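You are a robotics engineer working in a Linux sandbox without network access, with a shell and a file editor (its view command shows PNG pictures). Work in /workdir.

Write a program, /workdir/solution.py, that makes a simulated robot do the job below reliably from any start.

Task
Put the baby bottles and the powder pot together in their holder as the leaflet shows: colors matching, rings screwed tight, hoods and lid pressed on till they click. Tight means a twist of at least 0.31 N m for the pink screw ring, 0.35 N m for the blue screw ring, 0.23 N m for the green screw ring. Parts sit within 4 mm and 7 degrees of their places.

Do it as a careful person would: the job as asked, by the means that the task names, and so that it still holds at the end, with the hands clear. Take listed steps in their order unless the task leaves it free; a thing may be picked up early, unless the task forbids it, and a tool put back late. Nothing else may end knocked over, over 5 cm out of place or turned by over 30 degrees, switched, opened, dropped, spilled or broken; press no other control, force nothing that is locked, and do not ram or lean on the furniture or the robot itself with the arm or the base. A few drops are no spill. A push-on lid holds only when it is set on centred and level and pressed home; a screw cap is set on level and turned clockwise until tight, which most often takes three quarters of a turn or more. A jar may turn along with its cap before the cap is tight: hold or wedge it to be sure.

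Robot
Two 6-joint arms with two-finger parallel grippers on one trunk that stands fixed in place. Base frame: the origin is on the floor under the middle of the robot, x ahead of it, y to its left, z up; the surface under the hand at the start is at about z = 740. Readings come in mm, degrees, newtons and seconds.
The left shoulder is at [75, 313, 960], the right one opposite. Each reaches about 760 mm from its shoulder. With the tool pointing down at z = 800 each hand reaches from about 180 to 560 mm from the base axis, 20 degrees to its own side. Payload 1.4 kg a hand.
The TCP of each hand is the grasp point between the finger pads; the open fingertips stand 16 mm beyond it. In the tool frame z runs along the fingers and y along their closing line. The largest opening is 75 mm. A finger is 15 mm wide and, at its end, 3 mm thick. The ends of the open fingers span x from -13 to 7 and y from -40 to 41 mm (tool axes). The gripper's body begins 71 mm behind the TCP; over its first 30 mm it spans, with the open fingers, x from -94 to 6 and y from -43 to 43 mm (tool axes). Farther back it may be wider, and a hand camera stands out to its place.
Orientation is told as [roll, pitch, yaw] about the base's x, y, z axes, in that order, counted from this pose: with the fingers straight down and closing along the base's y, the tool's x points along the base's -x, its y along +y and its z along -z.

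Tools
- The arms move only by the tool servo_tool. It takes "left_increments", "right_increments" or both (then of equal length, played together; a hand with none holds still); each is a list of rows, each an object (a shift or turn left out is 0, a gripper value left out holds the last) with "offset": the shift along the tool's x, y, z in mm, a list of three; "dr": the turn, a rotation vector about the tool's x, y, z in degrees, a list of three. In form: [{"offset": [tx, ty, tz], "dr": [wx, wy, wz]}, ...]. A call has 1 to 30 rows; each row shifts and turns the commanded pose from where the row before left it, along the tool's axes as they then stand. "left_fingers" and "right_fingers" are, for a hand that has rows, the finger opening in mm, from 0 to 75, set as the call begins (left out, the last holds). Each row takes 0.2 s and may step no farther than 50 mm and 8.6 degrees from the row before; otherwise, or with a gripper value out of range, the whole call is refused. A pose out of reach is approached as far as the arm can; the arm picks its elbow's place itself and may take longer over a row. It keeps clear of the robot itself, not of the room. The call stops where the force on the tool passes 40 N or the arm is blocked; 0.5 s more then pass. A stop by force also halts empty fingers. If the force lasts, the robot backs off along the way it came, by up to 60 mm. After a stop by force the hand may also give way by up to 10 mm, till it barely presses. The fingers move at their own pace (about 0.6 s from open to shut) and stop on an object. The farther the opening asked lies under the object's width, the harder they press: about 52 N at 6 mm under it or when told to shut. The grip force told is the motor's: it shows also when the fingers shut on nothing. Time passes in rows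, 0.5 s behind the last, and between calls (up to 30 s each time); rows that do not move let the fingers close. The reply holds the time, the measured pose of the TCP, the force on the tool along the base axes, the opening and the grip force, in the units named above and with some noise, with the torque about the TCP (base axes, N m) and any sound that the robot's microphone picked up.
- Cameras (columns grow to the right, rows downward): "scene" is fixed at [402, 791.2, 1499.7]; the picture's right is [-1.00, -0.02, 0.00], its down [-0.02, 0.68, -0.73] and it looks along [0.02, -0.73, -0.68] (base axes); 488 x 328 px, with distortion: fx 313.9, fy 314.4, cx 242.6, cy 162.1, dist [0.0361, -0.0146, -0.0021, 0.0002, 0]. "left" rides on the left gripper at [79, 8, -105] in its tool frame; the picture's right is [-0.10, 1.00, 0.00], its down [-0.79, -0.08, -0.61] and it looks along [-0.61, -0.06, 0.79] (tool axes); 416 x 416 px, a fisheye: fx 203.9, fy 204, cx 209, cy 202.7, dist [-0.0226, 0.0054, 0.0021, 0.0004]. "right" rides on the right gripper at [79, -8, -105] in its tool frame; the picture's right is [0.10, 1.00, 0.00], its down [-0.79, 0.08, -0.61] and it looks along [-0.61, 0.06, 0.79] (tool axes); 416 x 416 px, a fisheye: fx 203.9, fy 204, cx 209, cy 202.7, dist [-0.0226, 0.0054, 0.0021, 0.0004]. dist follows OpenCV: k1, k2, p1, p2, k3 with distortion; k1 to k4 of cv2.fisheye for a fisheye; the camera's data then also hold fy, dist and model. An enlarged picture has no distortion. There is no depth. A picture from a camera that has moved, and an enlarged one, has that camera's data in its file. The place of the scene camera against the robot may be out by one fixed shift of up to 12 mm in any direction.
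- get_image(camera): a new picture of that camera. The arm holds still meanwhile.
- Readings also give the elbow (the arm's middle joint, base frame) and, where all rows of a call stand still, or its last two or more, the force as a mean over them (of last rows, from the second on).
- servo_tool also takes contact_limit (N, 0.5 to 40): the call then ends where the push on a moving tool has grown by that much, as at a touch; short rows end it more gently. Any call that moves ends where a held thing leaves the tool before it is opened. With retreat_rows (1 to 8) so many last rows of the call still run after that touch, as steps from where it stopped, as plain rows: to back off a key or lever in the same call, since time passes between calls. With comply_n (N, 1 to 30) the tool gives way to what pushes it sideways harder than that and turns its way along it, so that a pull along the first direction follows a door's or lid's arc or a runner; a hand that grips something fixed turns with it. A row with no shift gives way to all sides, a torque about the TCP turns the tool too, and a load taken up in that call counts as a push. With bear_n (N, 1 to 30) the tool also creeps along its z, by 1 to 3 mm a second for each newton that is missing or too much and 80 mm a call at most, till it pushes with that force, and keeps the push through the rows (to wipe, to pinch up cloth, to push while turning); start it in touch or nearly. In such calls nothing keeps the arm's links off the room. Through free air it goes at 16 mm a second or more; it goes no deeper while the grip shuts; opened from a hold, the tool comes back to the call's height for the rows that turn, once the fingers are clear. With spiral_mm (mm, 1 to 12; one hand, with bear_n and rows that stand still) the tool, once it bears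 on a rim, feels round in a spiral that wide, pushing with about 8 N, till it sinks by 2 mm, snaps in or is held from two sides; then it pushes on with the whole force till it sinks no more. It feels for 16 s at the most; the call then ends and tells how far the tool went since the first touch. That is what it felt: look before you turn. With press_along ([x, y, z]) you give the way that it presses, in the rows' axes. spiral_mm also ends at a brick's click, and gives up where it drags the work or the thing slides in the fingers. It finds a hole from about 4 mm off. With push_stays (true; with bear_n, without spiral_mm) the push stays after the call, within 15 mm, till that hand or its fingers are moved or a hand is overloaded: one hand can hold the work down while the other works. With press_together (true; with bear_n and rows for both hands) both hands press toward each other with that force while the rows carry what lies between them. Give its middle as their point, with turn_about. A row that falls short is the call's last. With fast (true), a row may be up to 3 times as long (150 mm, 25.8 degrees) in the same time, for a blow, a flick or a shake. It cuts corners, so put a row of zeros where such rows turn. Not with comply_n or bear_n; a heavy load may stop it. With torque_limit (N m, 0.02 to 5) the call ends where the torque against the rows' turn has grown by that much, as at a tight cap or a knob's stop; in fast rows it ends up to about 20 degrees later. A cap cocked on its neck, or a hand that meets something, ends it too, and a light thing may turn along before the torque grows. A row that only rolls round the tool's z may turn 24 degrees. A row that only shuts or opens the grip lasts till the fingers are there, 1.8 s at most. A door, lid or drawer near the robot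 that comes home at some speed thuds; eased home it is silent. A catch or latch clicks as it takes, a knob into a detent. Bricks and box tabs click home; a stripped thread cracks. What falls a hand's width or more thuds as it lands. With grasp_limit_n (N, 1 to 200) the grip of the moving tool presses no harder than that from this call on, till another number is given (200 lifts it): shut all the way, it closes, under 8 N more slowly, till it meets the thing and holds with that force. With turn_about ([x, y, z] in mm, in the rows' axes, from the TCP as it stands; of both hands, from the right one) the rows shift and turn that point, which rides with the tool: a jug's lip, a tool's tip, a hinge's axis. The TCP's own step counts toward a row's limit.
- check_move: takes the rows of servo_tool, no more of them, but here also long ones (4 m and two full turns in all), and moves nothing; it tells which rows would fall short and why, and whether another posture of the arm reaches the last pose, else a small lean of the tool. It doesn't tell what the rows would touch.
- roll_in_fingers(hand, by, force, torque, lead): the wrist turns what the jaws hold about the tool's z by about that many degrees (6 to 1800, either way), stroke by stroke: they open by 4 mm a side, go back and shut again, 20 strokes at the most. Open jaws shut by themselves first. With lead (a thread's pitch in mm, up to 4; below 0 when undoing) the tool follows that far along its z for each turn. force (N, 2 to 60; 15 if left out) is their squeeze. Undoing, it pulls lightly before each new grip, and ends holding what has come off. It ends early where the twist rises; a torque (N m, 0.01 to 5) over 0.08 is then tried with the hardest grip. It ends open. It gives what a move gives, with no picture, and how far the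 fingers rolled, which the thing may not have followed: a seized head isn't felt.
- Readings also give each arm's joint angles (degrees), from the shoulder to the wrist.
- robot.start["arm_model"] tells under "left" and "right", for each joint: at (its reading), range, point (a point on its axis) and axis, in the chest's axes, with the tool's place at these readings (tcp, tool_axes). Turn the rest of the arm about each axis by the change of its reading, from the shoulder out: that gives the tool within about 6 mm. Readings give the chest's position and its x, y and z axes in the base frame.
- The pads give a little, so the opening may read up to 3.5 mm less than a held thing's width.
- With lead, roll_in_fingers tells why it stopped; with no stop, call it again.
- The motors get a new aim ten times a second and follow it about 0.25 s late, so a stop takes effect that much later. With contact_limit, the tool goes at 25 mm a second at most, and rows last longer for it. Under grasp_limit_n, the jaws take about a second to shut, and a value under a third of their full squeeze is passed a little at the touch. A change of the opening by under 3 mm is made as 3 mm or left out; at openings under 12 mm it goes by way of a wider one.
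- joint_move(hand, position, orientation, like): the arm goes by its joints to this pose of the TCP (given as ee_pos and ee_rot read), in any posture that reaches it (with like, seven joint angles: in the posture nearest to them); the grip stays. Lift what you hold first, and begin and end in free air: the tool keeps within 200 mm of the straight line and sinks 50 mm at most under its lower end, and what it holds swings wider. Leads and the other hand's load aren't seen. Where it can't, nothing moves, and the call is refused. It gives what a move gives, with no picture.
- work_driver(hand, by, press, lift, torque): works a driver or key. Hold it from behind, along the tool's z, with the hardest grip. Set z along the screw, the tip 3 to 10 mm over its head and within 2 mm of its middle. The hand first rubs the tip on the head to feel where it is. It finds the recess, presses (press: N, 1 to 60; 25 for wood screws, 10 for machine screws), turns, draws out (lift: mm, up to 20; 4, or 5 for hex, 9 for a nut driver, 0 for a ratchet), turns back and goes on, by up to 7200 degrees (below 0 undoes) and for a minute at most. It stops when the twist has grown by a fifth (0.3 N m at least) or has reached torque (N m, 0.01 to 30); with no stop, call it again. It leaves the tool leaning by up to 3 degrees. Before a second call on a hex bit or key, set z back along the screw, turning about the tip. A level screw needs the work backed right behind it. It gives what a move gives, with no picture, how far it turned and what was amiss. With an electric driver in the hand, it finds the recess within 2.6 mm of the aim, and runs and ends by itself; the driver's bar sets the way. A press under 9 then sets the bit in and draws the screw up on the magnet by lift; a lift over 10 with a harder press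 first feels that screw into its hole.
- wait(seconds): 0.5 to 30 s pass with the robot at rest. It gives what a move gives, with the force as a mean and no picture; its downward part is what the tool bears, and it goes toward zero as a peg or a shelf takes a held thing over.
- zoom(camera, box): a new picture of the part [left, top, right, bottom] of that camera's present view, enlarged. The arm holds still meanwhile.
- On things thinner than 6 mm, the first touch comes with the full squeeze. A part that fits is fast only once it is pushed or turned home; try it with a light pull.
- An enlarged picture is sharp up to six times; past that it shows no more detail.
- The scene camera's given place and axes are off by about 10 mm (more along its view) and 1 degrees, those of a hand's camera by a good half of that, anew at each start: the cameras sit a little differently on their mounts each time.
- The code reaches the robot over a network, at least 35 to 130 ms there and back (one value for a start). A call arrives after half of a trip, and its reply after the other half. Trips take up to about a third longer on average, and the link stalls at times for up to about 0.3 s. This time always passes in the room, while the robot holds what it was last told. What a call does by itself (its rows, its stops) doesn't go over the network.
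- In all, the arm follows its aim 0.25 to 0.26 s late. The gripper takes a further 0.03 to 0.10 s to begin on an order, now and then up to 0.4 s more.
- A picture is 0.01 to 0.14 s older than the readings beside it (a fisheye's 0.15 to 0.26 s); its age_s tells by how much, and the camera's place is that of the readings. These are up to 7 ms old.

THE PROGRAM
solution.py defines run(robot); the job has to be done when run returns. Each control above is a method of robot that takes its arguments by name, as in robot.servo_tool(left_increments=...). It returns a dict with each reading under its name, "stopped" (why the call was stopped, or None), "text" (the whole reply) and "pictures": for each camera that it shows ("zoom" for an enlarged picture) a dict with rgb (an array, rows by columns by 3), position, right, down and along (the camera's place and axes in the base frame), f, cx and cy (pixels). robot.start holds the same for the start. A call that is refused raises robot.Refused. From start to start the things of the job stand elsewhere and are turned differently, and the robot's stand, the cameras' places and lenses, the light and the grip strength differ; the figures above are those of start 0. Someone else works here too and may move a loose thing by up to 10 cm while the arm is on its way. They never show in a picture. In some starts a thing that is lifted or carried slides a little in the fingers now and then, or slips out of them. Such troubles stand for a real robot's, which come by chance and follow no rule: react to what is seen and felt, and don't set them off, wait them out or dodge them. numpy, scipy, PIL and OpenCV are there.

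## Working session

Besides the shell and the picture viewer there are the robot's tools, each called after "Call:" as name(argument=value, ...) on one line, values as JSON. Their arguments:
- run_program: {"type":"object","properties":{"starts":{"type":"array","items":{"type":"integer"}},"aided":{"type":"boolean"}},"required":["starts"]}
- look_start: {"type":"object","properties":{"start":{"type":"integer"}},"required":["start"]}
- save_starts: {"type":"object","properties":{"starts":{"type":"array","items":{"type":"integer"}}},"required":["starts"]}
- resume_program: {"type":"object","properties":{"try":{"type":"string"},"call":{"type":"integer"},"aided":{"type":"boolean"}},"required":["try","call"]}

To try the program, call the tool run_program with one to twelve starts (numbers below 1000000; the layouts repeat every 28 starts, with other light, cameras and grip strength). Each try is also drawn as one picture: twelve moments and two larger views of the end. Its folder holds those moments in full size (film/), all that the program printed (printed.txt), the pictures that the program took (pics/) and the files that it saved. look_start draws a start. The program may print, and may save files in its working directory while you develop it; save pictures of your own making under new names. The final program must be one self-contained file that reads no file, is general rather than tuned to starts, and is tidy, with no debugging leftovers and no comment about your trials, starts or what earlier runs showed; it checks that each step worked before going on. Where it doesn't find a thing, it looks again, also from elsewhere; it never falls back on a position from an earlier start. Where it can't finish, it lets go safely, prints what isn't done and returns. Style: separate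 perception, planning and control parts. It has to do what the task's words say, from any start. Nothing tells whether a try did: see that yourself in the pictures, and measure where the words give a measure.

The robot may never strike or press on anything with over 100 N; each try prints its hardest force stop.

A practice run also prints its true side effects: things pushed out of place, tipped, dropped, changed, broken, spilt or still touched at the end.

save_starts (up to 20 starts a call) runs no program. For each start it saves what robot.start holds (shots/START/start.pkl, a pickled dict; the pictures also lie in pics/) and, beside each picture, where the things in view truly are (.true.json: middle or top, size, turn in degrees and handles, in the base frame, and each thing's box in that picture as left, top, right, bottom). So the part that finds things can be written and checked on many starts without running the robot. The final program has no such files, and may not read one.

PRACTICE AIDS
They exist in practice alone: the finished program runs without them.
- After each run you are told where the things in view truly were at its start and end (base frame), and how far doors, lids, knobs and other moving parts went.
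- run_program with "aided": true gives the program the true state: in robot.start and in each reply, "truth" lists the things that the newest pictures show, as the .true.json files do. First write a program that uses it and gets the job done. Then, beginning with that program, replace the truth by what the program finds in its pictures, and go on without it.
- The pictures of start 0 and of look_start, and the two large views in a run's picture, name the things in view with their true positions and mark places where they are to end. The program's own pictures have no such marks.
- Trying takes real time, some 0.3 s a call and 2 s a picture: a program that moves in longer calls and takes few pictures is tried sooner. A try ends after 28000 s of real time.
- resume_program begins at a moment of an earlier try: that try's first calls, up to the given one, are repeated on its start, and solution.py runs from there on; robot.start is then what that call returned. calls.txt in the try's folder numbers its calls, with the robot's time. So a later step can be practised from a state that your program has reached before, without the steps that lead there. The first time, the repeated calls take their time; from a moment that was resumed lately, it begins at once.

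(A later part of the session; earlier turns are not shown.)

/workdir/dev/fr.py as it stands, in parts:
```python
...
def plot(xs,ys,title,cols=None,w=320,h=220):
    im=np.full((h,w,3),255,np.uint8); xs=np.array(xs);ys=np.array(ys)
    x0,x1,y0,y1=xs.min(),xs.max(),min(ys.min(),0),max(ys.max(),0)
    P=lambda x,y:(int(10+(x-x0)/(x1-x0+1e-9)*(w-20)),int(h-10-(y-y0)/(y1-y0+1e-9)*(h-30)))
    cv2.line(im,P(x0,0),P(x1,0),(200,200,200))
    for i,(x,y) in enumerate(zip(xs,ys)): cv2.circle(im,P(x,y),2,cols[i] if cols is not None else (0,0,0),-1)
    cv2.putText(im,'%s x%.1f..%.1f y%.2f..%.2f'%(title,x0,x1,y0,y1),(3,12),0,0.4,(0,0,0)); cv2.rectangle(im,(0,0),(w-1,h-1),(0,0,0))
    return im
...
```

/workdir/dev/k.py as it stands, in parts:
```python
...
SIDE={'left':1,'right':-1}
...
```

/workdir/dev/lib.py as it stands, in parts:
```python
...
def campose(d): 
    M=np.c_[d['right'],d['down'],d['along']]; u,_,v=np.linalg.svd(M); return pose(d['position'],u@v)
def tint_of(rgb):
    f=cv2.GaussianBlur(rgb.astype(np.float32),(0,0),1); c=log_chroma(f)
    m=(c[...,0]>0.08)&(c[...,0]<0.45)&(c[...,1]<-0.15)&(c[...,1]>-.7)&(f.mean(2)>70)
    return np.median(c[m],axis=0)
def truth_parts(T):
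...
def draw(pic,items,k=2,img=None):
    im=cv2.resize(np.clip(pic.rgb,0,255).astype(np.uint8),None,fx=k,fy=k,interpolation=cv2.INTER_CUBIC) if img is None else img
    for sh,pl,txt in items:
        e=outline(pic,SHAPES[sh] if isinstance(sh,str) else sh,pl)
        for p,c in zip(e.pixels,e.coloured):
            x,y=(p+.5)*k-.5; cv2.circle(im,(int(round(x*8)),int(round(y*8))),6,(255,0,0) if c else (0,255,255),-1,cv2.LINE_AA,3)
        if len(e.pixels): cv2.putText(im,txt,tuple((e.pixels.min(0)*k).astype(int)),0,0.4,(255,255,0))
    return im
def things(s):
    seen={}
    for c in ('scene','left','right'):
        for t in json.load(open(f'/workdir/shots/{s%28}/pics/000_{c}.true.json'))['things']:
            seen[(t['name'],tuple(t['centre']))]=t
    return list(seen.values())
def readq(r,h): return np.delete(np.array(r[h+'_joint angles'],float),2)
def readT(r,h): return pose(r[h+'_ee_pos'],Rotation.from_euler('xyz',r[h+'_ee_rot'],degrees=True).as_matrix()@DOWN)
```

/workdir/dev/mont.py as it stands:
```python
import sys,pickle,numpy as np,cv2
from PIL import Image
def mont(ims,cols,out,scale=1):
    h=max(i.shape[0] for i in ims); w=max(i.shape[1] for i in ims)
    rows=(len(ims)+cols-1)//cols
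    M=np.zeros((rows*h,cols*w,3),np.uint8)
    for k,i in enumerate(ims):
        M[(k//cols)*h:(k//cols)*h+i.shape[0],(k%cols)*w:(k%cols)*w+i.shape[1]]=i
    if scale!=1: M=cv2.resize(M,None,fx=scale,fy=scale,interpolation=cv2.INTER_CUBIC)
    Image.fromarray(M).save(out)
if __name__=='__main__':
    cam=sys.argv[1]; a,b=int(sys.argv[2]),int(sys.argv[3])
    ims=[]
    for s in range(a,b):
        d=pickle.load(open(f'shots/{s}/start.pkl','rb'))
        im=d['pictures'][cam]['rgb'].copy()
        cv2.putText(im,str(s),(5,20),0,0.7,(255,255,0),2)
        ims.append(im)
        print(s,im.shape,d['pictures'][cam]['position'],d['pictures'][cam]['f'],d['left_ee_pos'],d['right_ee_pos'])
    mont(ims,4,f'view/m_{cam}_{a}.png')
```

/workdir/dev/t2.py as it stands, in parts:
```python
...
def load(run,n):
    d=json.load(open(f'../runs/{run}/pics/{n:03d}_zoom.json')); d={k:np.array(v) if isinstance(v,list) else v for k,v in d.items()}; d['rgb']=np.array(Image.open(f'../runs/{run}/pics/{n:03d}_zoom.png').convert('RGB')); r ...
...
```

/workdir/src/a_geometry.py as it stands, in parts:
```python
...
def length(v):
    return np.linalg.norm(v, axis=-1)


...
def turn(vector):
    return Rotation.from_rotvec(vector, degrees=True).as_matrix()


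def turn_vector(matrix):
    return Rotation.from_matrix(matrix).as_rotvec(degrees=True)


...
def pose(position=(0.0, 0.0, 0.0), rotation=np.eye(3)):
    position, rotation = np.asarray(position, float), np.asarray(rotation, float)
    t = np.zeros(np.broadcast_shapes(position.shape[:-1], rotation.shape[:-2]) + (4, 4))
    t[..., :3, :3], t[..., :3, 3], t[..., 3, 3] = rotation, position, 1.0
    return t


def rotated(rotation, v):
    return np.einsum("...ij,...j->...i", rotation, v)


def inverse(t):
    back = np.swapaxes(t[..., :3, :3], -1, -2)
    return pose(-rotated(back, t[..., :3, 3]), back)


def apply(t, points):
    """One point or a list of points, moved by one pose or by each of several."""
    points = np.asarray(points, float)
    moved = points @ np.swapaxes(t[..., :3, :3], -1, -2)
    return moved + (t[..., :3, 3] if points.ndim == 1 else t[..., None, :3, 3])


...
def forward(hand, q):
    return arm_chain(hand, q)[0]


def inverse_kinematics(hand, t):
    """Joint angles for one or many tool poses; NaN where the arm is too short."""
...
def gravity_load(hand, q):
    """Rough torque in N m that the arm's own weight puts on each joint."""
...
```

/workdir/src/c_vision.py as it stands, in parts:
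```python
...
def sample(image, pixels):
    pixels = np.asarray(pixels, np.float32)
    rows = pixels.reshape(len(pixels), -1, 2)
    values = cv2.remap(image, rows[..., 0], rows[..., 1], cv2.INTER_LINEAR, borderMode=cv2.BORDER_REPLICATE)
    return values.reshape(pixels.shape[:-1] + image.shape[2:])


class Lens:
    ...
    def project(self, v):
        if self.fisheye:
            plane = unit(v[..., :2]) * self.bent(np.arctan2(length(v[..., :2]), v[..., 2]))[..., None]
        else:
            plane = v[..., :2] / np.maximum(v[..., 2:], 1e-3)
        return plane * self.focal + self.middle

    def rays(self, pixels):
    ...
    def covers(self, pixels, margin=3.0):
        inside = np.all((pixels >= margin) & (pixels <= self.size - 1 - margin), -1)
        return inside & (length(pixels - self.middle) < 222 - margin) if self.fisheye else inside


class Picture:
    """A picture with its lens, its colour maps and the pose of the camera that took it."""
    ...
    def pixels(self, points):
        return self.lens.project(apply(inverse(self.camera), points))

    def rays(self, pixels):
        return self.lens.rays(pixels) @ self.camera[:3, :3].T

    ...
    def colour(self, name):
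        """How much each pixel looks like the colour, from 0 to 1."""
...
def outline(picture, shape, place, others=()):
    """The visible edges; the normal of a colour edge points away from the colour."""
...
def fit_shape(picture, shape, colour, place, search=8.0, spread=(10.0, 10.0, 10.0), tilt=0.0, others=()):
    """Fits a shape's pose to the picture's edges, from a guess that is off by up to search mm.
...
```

View /workdir/view/a.png

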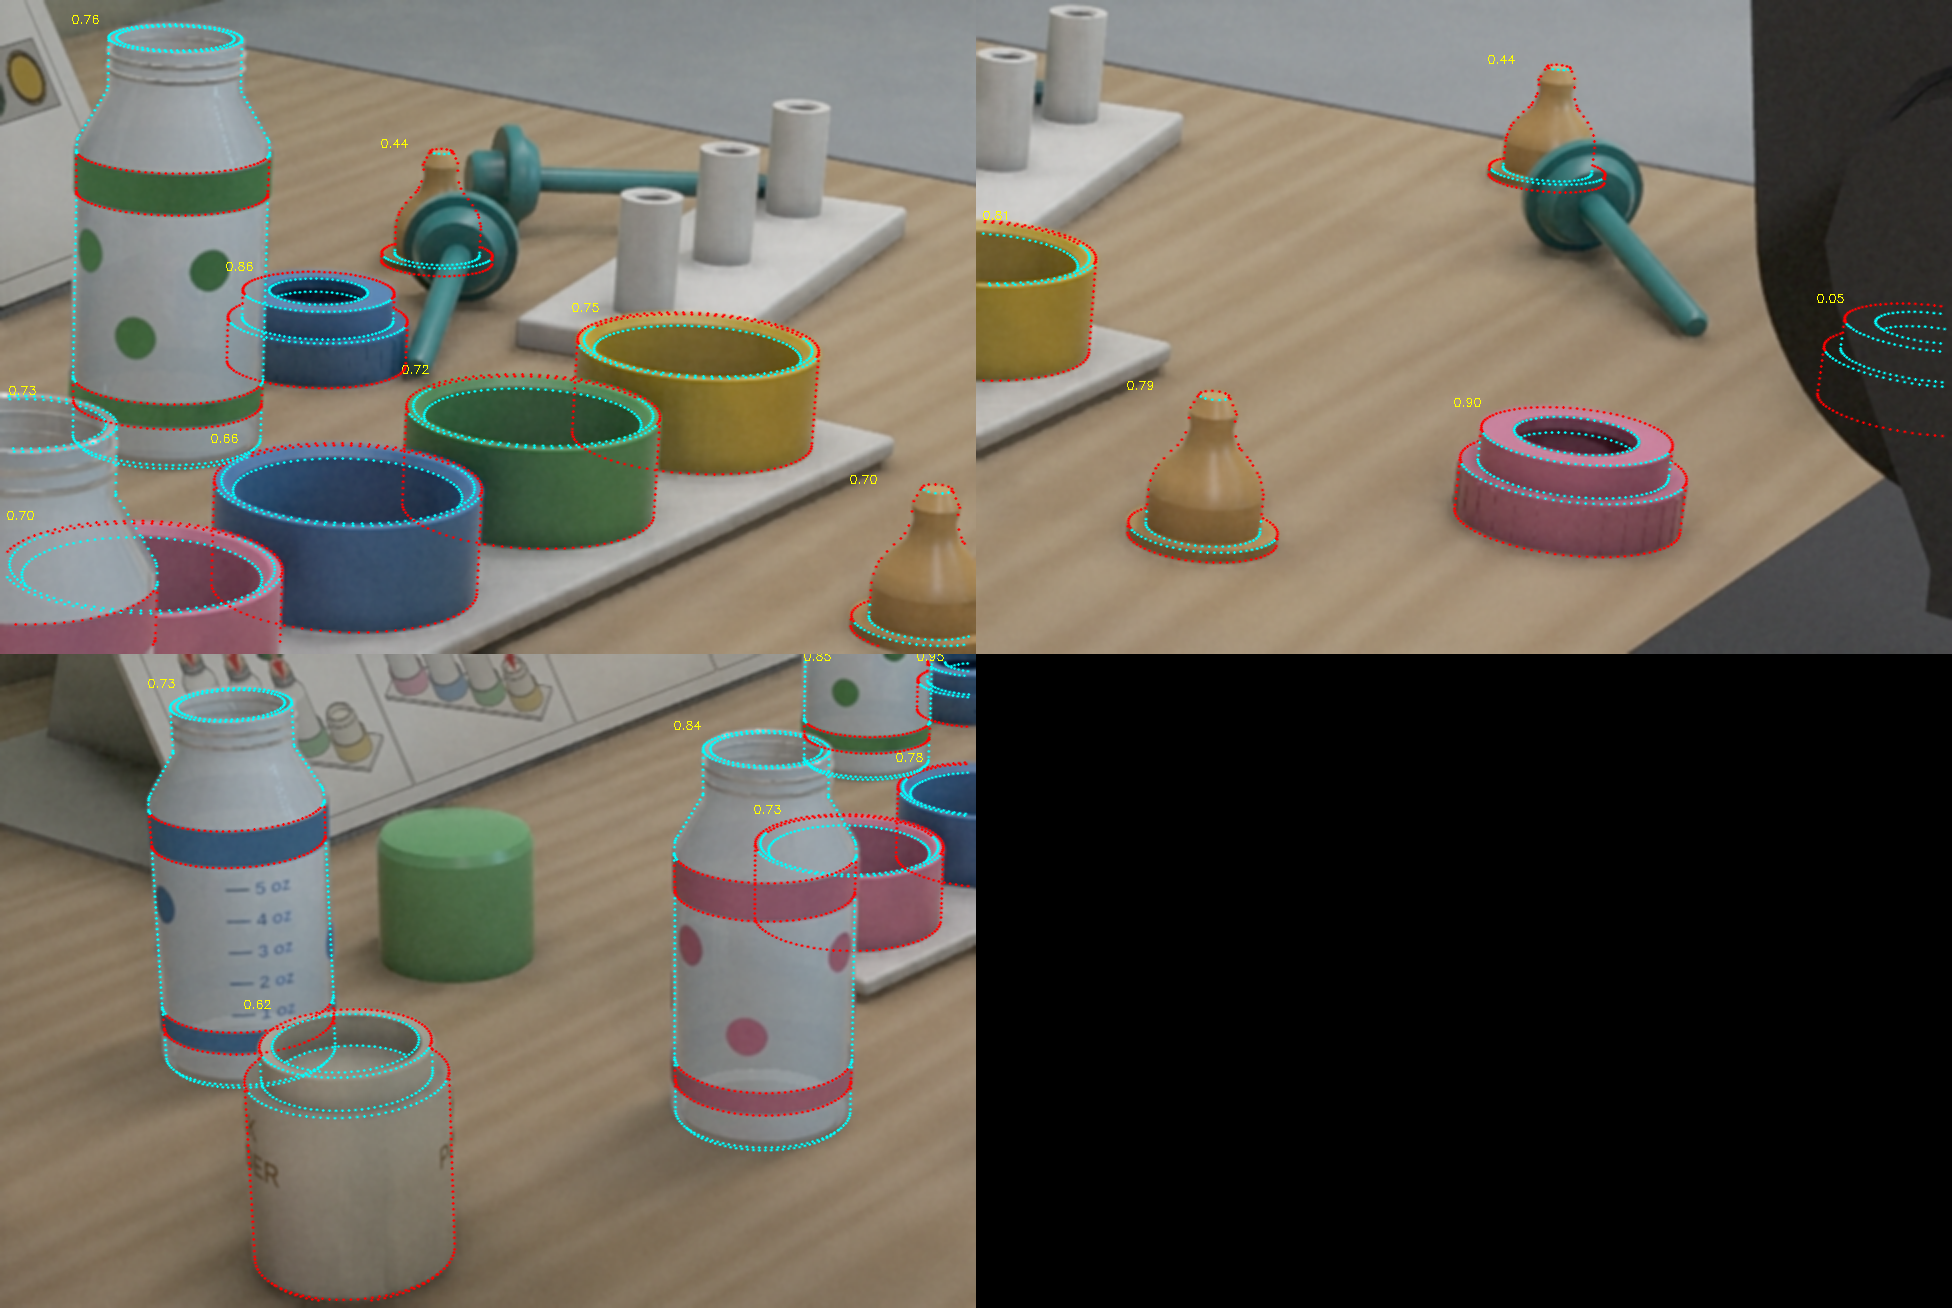

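```bash
cd /workdir/dev; cat > pnp.py <<'E'
from lib import *
from scipy.optimize import least_squares
def gripmask(rgbs):
    m=np.percentile(np.array([r.max(-1) for r in rgbs[::3]]),90,axis=0)<105
    return cv2.dilate(cv2.morphologyEx(m.astype(np.uint8),cv2.MORPH_OPEN,np.ones((5,5))),np.ones((7,7)))
def solve(d,tint,P,gm,cam0=None):
    pic=Picture(d,campose(d) if cam0 is None else cam0,tint)
    hid=pic.hidden
    pic.hidden=lambda pts,others=():hid(pts,others)|(sample(gm,pic.pixels(pts)[:,None])[:,0]>0 if len(pts) else False)
    oth=lambda i:[(SHAPES[a],b) for j,(a,_,b) in enumerate(P) if j!=i and length(b[:2,3]-P[i][2][:2,3])<170]
    vis=[i for i,(k,c,pl) in enumerate(P) if pic.lens.covers(pic.pixels(pl[:3,3]),-10) and length(pl[:3,3]-pic.camera[:3,3])<520]
    if cam0 is None:
        pts={}
        for i in vis:
            k,c,pl=P[i]; e=outline(pic,SHAPES[k],pl)
            if k in('pot','teat'): continue
            s=e.coloured; 
            if s.sum(): pts.setdefault(c,[]).append(pic.lens.rays(e.pixels[s]-2.5*e.normals[s])[::4])
        if not pts: return None
        g=np.arange(-7,7.1,1.);G=np.array(list(itertools.product(g,g,g[1::2]))); R=turn(G); sc=0
        for c,v in pts.items():
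            v=np.vstack(v); m=cv2.GaussianBlur(pic.colour(c),(0,0),1.5)
            sc=sc+sample(m,pic.lens.project(v@R)).sum(1)
        pic.camera=pic.camera@pose((0,0,0),R[np.argmax(sc)])
    for search in (12,4,2):
        M=[]
        for i in vis:
            k,c,pl=P[i]; f=fit_shape(pic,SHAPES[k],c,pl,search=search,spread=(20,20,20),others=oth(i))
            if f.quality>(.45 if search>5 else .6) and f.share>.5:
                cen=apply(f.pose,SHAPES[k].centre); cov=np.linalg.inv(f.information+np.eye(3)*1e-4)+np.eye(3)*.4**2
                M.append((apply(inverse(pic.camera),cen),apply(pl,SHAPES[k].centre),np.linalg.cholesky(np.linalg.inv(cov)).T,i,f))
        if len(M)<4: return None
        c0=pic.camera
        def res(x):
            T=c0@pose(x[:3],turn(x[3:])); return np.concatenate([W@(apply(T,a)-b) for a,b,W,_,_ in M])
        s=least_squares(res,np.zeros(6),loss='cauchy',f_scale=2 if search<5 else 6); pic.camera=c0@pose(s.x[:3],turn(s.x[3:]))
    return pic,M,np.linalg.inv(s.jac.T@s.jac),np.sqrt(np.mean(s.fun**2))
if __name__=='__main__':
  for s in map(int,sys.argv[1:]):
    L=pickle.load(open(f'../runs/008_start{s}/log.pkl','rb')); P=truth_parts(things(s)); out=[];ims=[]
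    for h in SIDE:
        l=[x for x in L if x['cam']==h]; gm=gripmask([x['pic']['rgb'] for x in l]); tint=np.median([tint_of(x['pic']['rgb']) for x in l],0)
        for n,x in enumerate(l):
            r=solve(x['pic'],tint,P,gm)
            o=dict(h=h,n=n,q=readq(x['r'],h),T=readT(x['r'],h),cam0=campose(x['pic']),cmd=pose(*x['cmd'][h]),cam=None)
            if r:
                pic,M,cov,rms=r; o.update(cam=pic.camera,cov=cov,rms=rms,M=[(P[m[3]][0],m[0],m[1],m[2],m[4].quality) for m in M])
                if n%11==0: ims.append(draw(pic,[(P[m[3]][0],P[m[3]][2],'%.2f'%m[4].quality) for m in M],k=1.5))
            out.append(o)
    pickle.dump(out,open(f'cal{s}.pkl','wb')); mont(ims[::2],3,f'../view/p{s}.png')
E
time (OMP_NUM_THREADS=1 python3 pnp.py 20 2 & OMP_NUM_THREADS=1 python3 pnp.py 8; wait)
```

```text
real	2m17.343s
user	3m24.771s
sys	0m1.970s
```

View /workdir/view/p20.png

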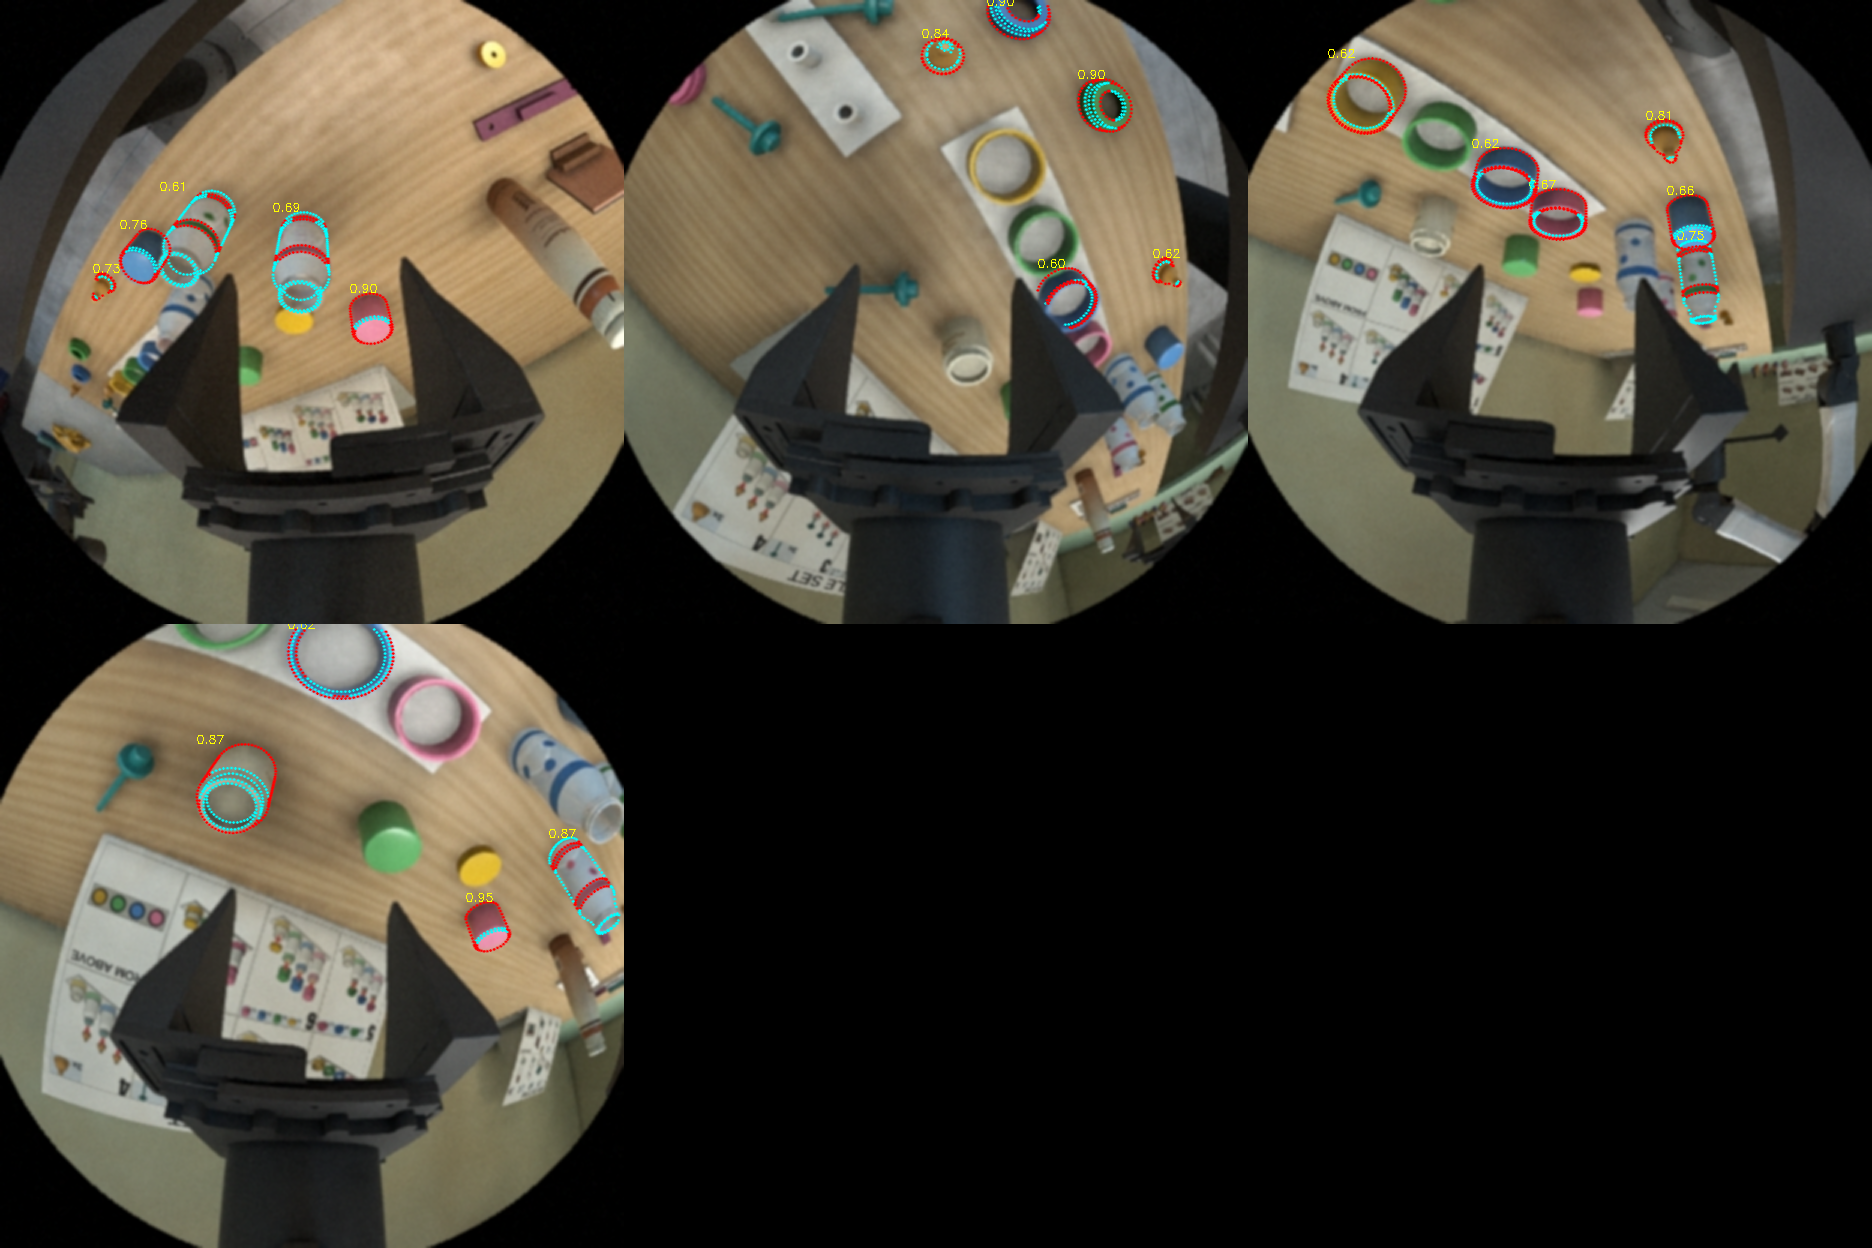

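```bash
cd /workdir/dev; cat > reg.py <<'E'
from lib import *
from scipy.optimize import least_squares
from fr import plot
def getq(o):
    q=inverse_kinematics(o['h'],o['T']); return (q+o['q'])/2
def fit(C,h,feats,verbose=True):
    O=[o for o in C if o['h']==h]
    Q=np.array([getq(o) for o in O]); G=gravity_load(h,Q); D=np.sign(np.diff(Q,axis=0,prepend=Q[:1]))
    E=np.array([inverse_kinematics(h,o['cmd']) for o in O])-Q
    good=np.array([o['cam'] is not None and o['rms']<1.6 for o in O]); 
    F=[np.eye(6)[j][None]*f(Q,G,D,E)[:,j:j+1] for f,js in feats.values() for j in js]; F=np.array(F)
    mount=inverse(O[0]['T'])@O[0]['cam0']
    cams=np.array([o['cam'] for o,g in zip(O,good) if g]); W=np.array([np.linalg.cholesky(np.linalg.inv(o['cov']+np.diag([.2]*3+[.03]*3)**2)).T for o,g in zip(O,good) if g])
    def err(x):
        T=forward(h,(Q+np.tensordot(x[6:],F,1))[good])@pose(mount[:3,3]+x[:3],turn(x[3:6])@mount[:3,:3]); d=inverse(cams)@T
        return np.c_[d[:,:3,3],turn_vector(d[:,:3,:3])]
    s=least_squares(lambda x:np.r_[rotated(W,err(x)).ravel(),x[:3]/5,x[3:6]/.6,x[6:]/4],np.zeros(6+len(F)),loss='soft_l1',f_scale=2)
    e=err(s.x); e0=err(0*s.x)
    if verbose:
        print(h,good.sum(),'raw',e0.std(0),'-> rms',np.sqrt((e**2).mean(0)),'chi',np.sqrt((rotated(W,e)**2).mean()).round(2),'mount',s.x[:6]); i=6
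        sd=np.sqrt(np.diag(np.linalg.inv(s.jac.T@s.jac)))
        for n,(f,js) in feats.items(): print('    ',n,js,s.x[i:i+len(js)],'+-',sd[i:i+len(js)]); i+=len(js)
    # per picture joint residuals
    R=[]
    for q,c,w in zip((Q+np.tensordot(s.x[6:],F,1))[good],cams,W):
        M=pose(mount[:3,3]+s.x[:3],turn(s.x[3:6])@mount[:3,:3])
        def r(d):
            t=inverse(c)@forward(h,q+d)@M; return np.r_[w@np.r_[t[:3,3],turn_vector(t[:3,:3])],d/1.]
        R.append(least_squares(r,np.zeros(6)).x)
    return np.array(R),Q[good],G[good],D[good],E[good]
A=list(range(6))
if __name__=='__main__':
  ims=[]
  for s in (20,8,2):
    C=pickle.load(open(f'cal{s}.pkl','rb'))
    for h in SIDE:
        fit(C,h,{'off':(lambda Q,G,D,E:1+0*Q,A)})
        R,Q,G,D,E=fit(C,h,{'off':(lambda Q,G,D,E:1+0*Q,A),'sag':(lambda Q,G,D,E:G,[1,2,3,4]),'play':(lambda Q,G,D,E:D,A)})
        R,Q,G,D,E=fit(C,h,{'off':(lambda Q,G,D,E:1+0*Q,A)},False)
        for j in range(6): ims.append(plot(G[:,j] if j in(1,2,3,4,5) else Q[:,j],R[:,j],f'{s}{h[0]} j{j+1}',[(255,0,0) if x>0 else (0,0,255) for x in D[:,j]]))
  mont(ims,6,'../view/a.png')
E
python3 reg.py
```

```text
left 3 raw [0.89 6.31 1.72 0.61 0.05 0.17] -> rms [1.27 3.46 1.59 0.54 0.24 0.27] chi 1.74 mount [-10.08  -5.28  -1.73  -0.87  -0.16   0.07]
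     off [0, 1, 2, 3, 4, 5] [-0.58 -0.07  1.56 -1.53 -0.18  2.67] +- [0.22 0.36 0.63 0.63 0.26 0.63]
left 3 raw [0.89 6.31 1.72 0.61 0.05 0.17] -> rms [0.83 1.98 0.44 0.31 0.13 0.13] chi 0.52 mount [ -9.42 -11.69   4.43  -0.4   -0.32   0.2 ]
     off [0, 1, 2, 3, 4, 5] [-0.7   1.09 -1.07  0.9   0.41  0.96] +- [2.85 1.49 3.85 0.95 0.5  2.88]
     sag [1, 2, 3, 4] [-0.09  0.19 -3.41 -2.66] +- [0.17 0.72 1.45 3.75]
     play [0, 1, 2, 3, 4, 5] [-0.7  -0.09  0.14 -0.54 -0.17  0.96] +- [2.85 0.39 0.46 0.52 0.24 2.88]
right 5 raw [2.65 2.91 1.94 0.98 0.3  0.44] -> rms [2.22 3.32 2.13 0.76 0.21 0.36] chi 2.1 mount [ 3.2   2.45 -4.61  1.32 -0.5  -0.08]
     off [0, 1, 2, 3, 4, 5] [-0.79  1.42 -1.21  0.92 -1.4  -0.26] +- [0.21 0.19 0.56 0.56 0.27 0.6 ]
right 5 raw [2.65 2.91 1.94 0.98 0.3  0.44] -> rms [1.84 3.04 1.67 0.79 0.3  0.29] chi 0.94 mount [ 2.46  1.3  -3.08  0.05 -0.8  -0.04]
     off [0, 1, 2, 3, 4, 5] [-0.42  2.7  -7.84  1.4  -0.13  0.05] +- [0.35 0.69 2.28 0.91 0.44 0.64]
     sag [1, 2, 3, 4] [-0.13  1.16 -0.06  2.83] +- [0.04 0.46 0.53 2.03]
     play [0, 1, 2, 3, 4, 5] [-0.11 -0.05 -0.21 -0.26 -0.07  0.01] +- [0.03 0.04 0.09 0.16 0.09 0.05]
left 12 raw [2.86 4.74 2.18 1.52 0.65 0.43] -> rms [2.52 3.56 1.71 0.76 0.38 0.26] chi 2.79 mount [ -0.16  -3.35 -10.13  -0.75  -0.46   0.14]
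     off [0, 1, 2, 3, 4, 5] [ 0.41  0.68  0.46 -0.86  1.79 -2.08] +- [0.08 0.16 0.25 0.23 0.08 0.59]
left 12 raw [2.86 4.74 2.18 1.52 0.65 0.43] -> rms [2.   2.58 2.03 0.47 0.34 0.26] chi 1.33 mount [ 0.7  -1.14 -2.18 -0.37 -0.73  0.08]
     off [0, 1, 2, 3, 4, 5] [ 0.72  1.65  0.74  1.33  1.89 -1.85] +- [0.1  0.32 0.81 0.49 0.1  0.58]
     sag [1, 2, 3, 4] [-0.06 -0.48  1.81  1.44] +- [0.02 0.15 0.29 0.77]
     play [0, 1, 2, 3, 4, 5] [-0.2  -0.05 -0.    0.   -0.09 -0.05] +- [0.02 0.03 0.02 0.04 0.03 0.04]
right 3 raw [12.    5.39  4.04  1.8   3.21  2.6 ] -> rms [3.83 8.72 2.48 1.35 0.57 0.12] chi 3.47 mount [ 3.16 -4.06 -2.12 -0.63 -1.7   0.15]
     off [0, 1, 2, 3, 4, 5] [ 0.7   6.75 -6.95  5.87  1.29  1.49] +- [0.33 0.63 0.83 0.6  0.35 0.67]
right 3 raw [12.    5.39  4.04  1.8   3.21  2.6 ] -> rms [5.1  1.54 4.09 0.57 0.98 0.38] chi 1.27 mount [ 1.17 -5.12 -5.76 -1.26 -0.7   0.16]
     off [0, 1, 2, 3, 4, 5] [ 0.72  5.95 -0.25  3.02  1.18  1.03] +- [2.85 0.97 3.91 3.19 2.88 2.88]
     sag [1, 2, 3, 4] [ 0.12 -1.1  -3.76 -5.45] +- [0.13 0.76 1.27 1.8 ]
     play [0, 1, 2, 3, 4, 5] [-0.72 -1.13 -1.95 -3.02 -1.18  1.03] +- [2.85 0.36 0.56 3.19 2.88 2.88]
left 6 raw [1.62 1.42 0.44 0.28 0.46 0.26] -> rms [2.12 1.88 0.47 0.34 0.57 0.11] chi 2.72 mount [-1.55 -2.92  1.   -0.49  0.71  0.14]
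     off [0, 1, 2, 3, 4, 5] [-0.2   0.22  0.1   0.19 -0.73 -2.5 ] +- [0.13 0.17 0.28 0.25 0.16 0.6 ]
left 6 raw [1.62 1.42 0.44 0.28 0.46 0.26] -> rms [1.66 1.64 0.45 0.3  0.32 0.15] chi 0.64 mount [-0.19 -2.91  3.26 -0.16  0.35  0.13]
     off [0, 1, 2, 3, 4, 5] [ 0.25 -0.7  -0.51  0.36 -0.13 -1.96] +- [0.14 0.5  2.59 0.34 0.19 0.6 ]
     sag [1, 2, 3, 4] [0.12 0.01 1.64 1.09] +- [0.04 0.48 0.49 0.97]
     play [0, 1, 2, 3, 4, 5] [-0.29 -0.04 -0.04  0.02 -0.07 -0.21] +- [0.06 0.04 0.05 0.06 0.03 0.11]
right 7 raw [1.84 2.91 1.96 0.96 0.66 0.79] -> rms [2.47 3.24 2.31 0.69 0.29 0.3 ] chi 1.42 mount [ 7.49 -5.58  1.24 -0.68 -1.71  0.17]
     off [0, 1, 2, 3, 4, 5] [ 0.53  0.62 -1.32 -0.9  -1.04  1.3 ] +- [0.15 0.16 0.76 0.8  0.15 0.6 ]
right 7 raw [1.84 2.91 1.96 0.96 0.66 0.79] -> rms [1.17 3.52 2.3  0.7  0.18 0.15] chi 0.82 mount [ 4.84 -5.48  3.95 -0.65 -1.13  0.17]
     off [0, 1, 2, 3, 4, 5] [ 0.49 -1.63 -7.66 -0.95 -1.21  1.23] +- [0.19 0.54 3.89 1.19 0.25 0.61]
     sag [1, 2, 3, 4] [ 0.12  1.3  -0.72 -1.14] +- [0.03 0.74 1.56 2.14]
     play [0, 1, 2, 3, 4, 5] [-0.07 -0.02  0.09 -0.02 -0.1   0.  ] +- [0.03 0.04 0.04 0.04 0.03 0.05]
```

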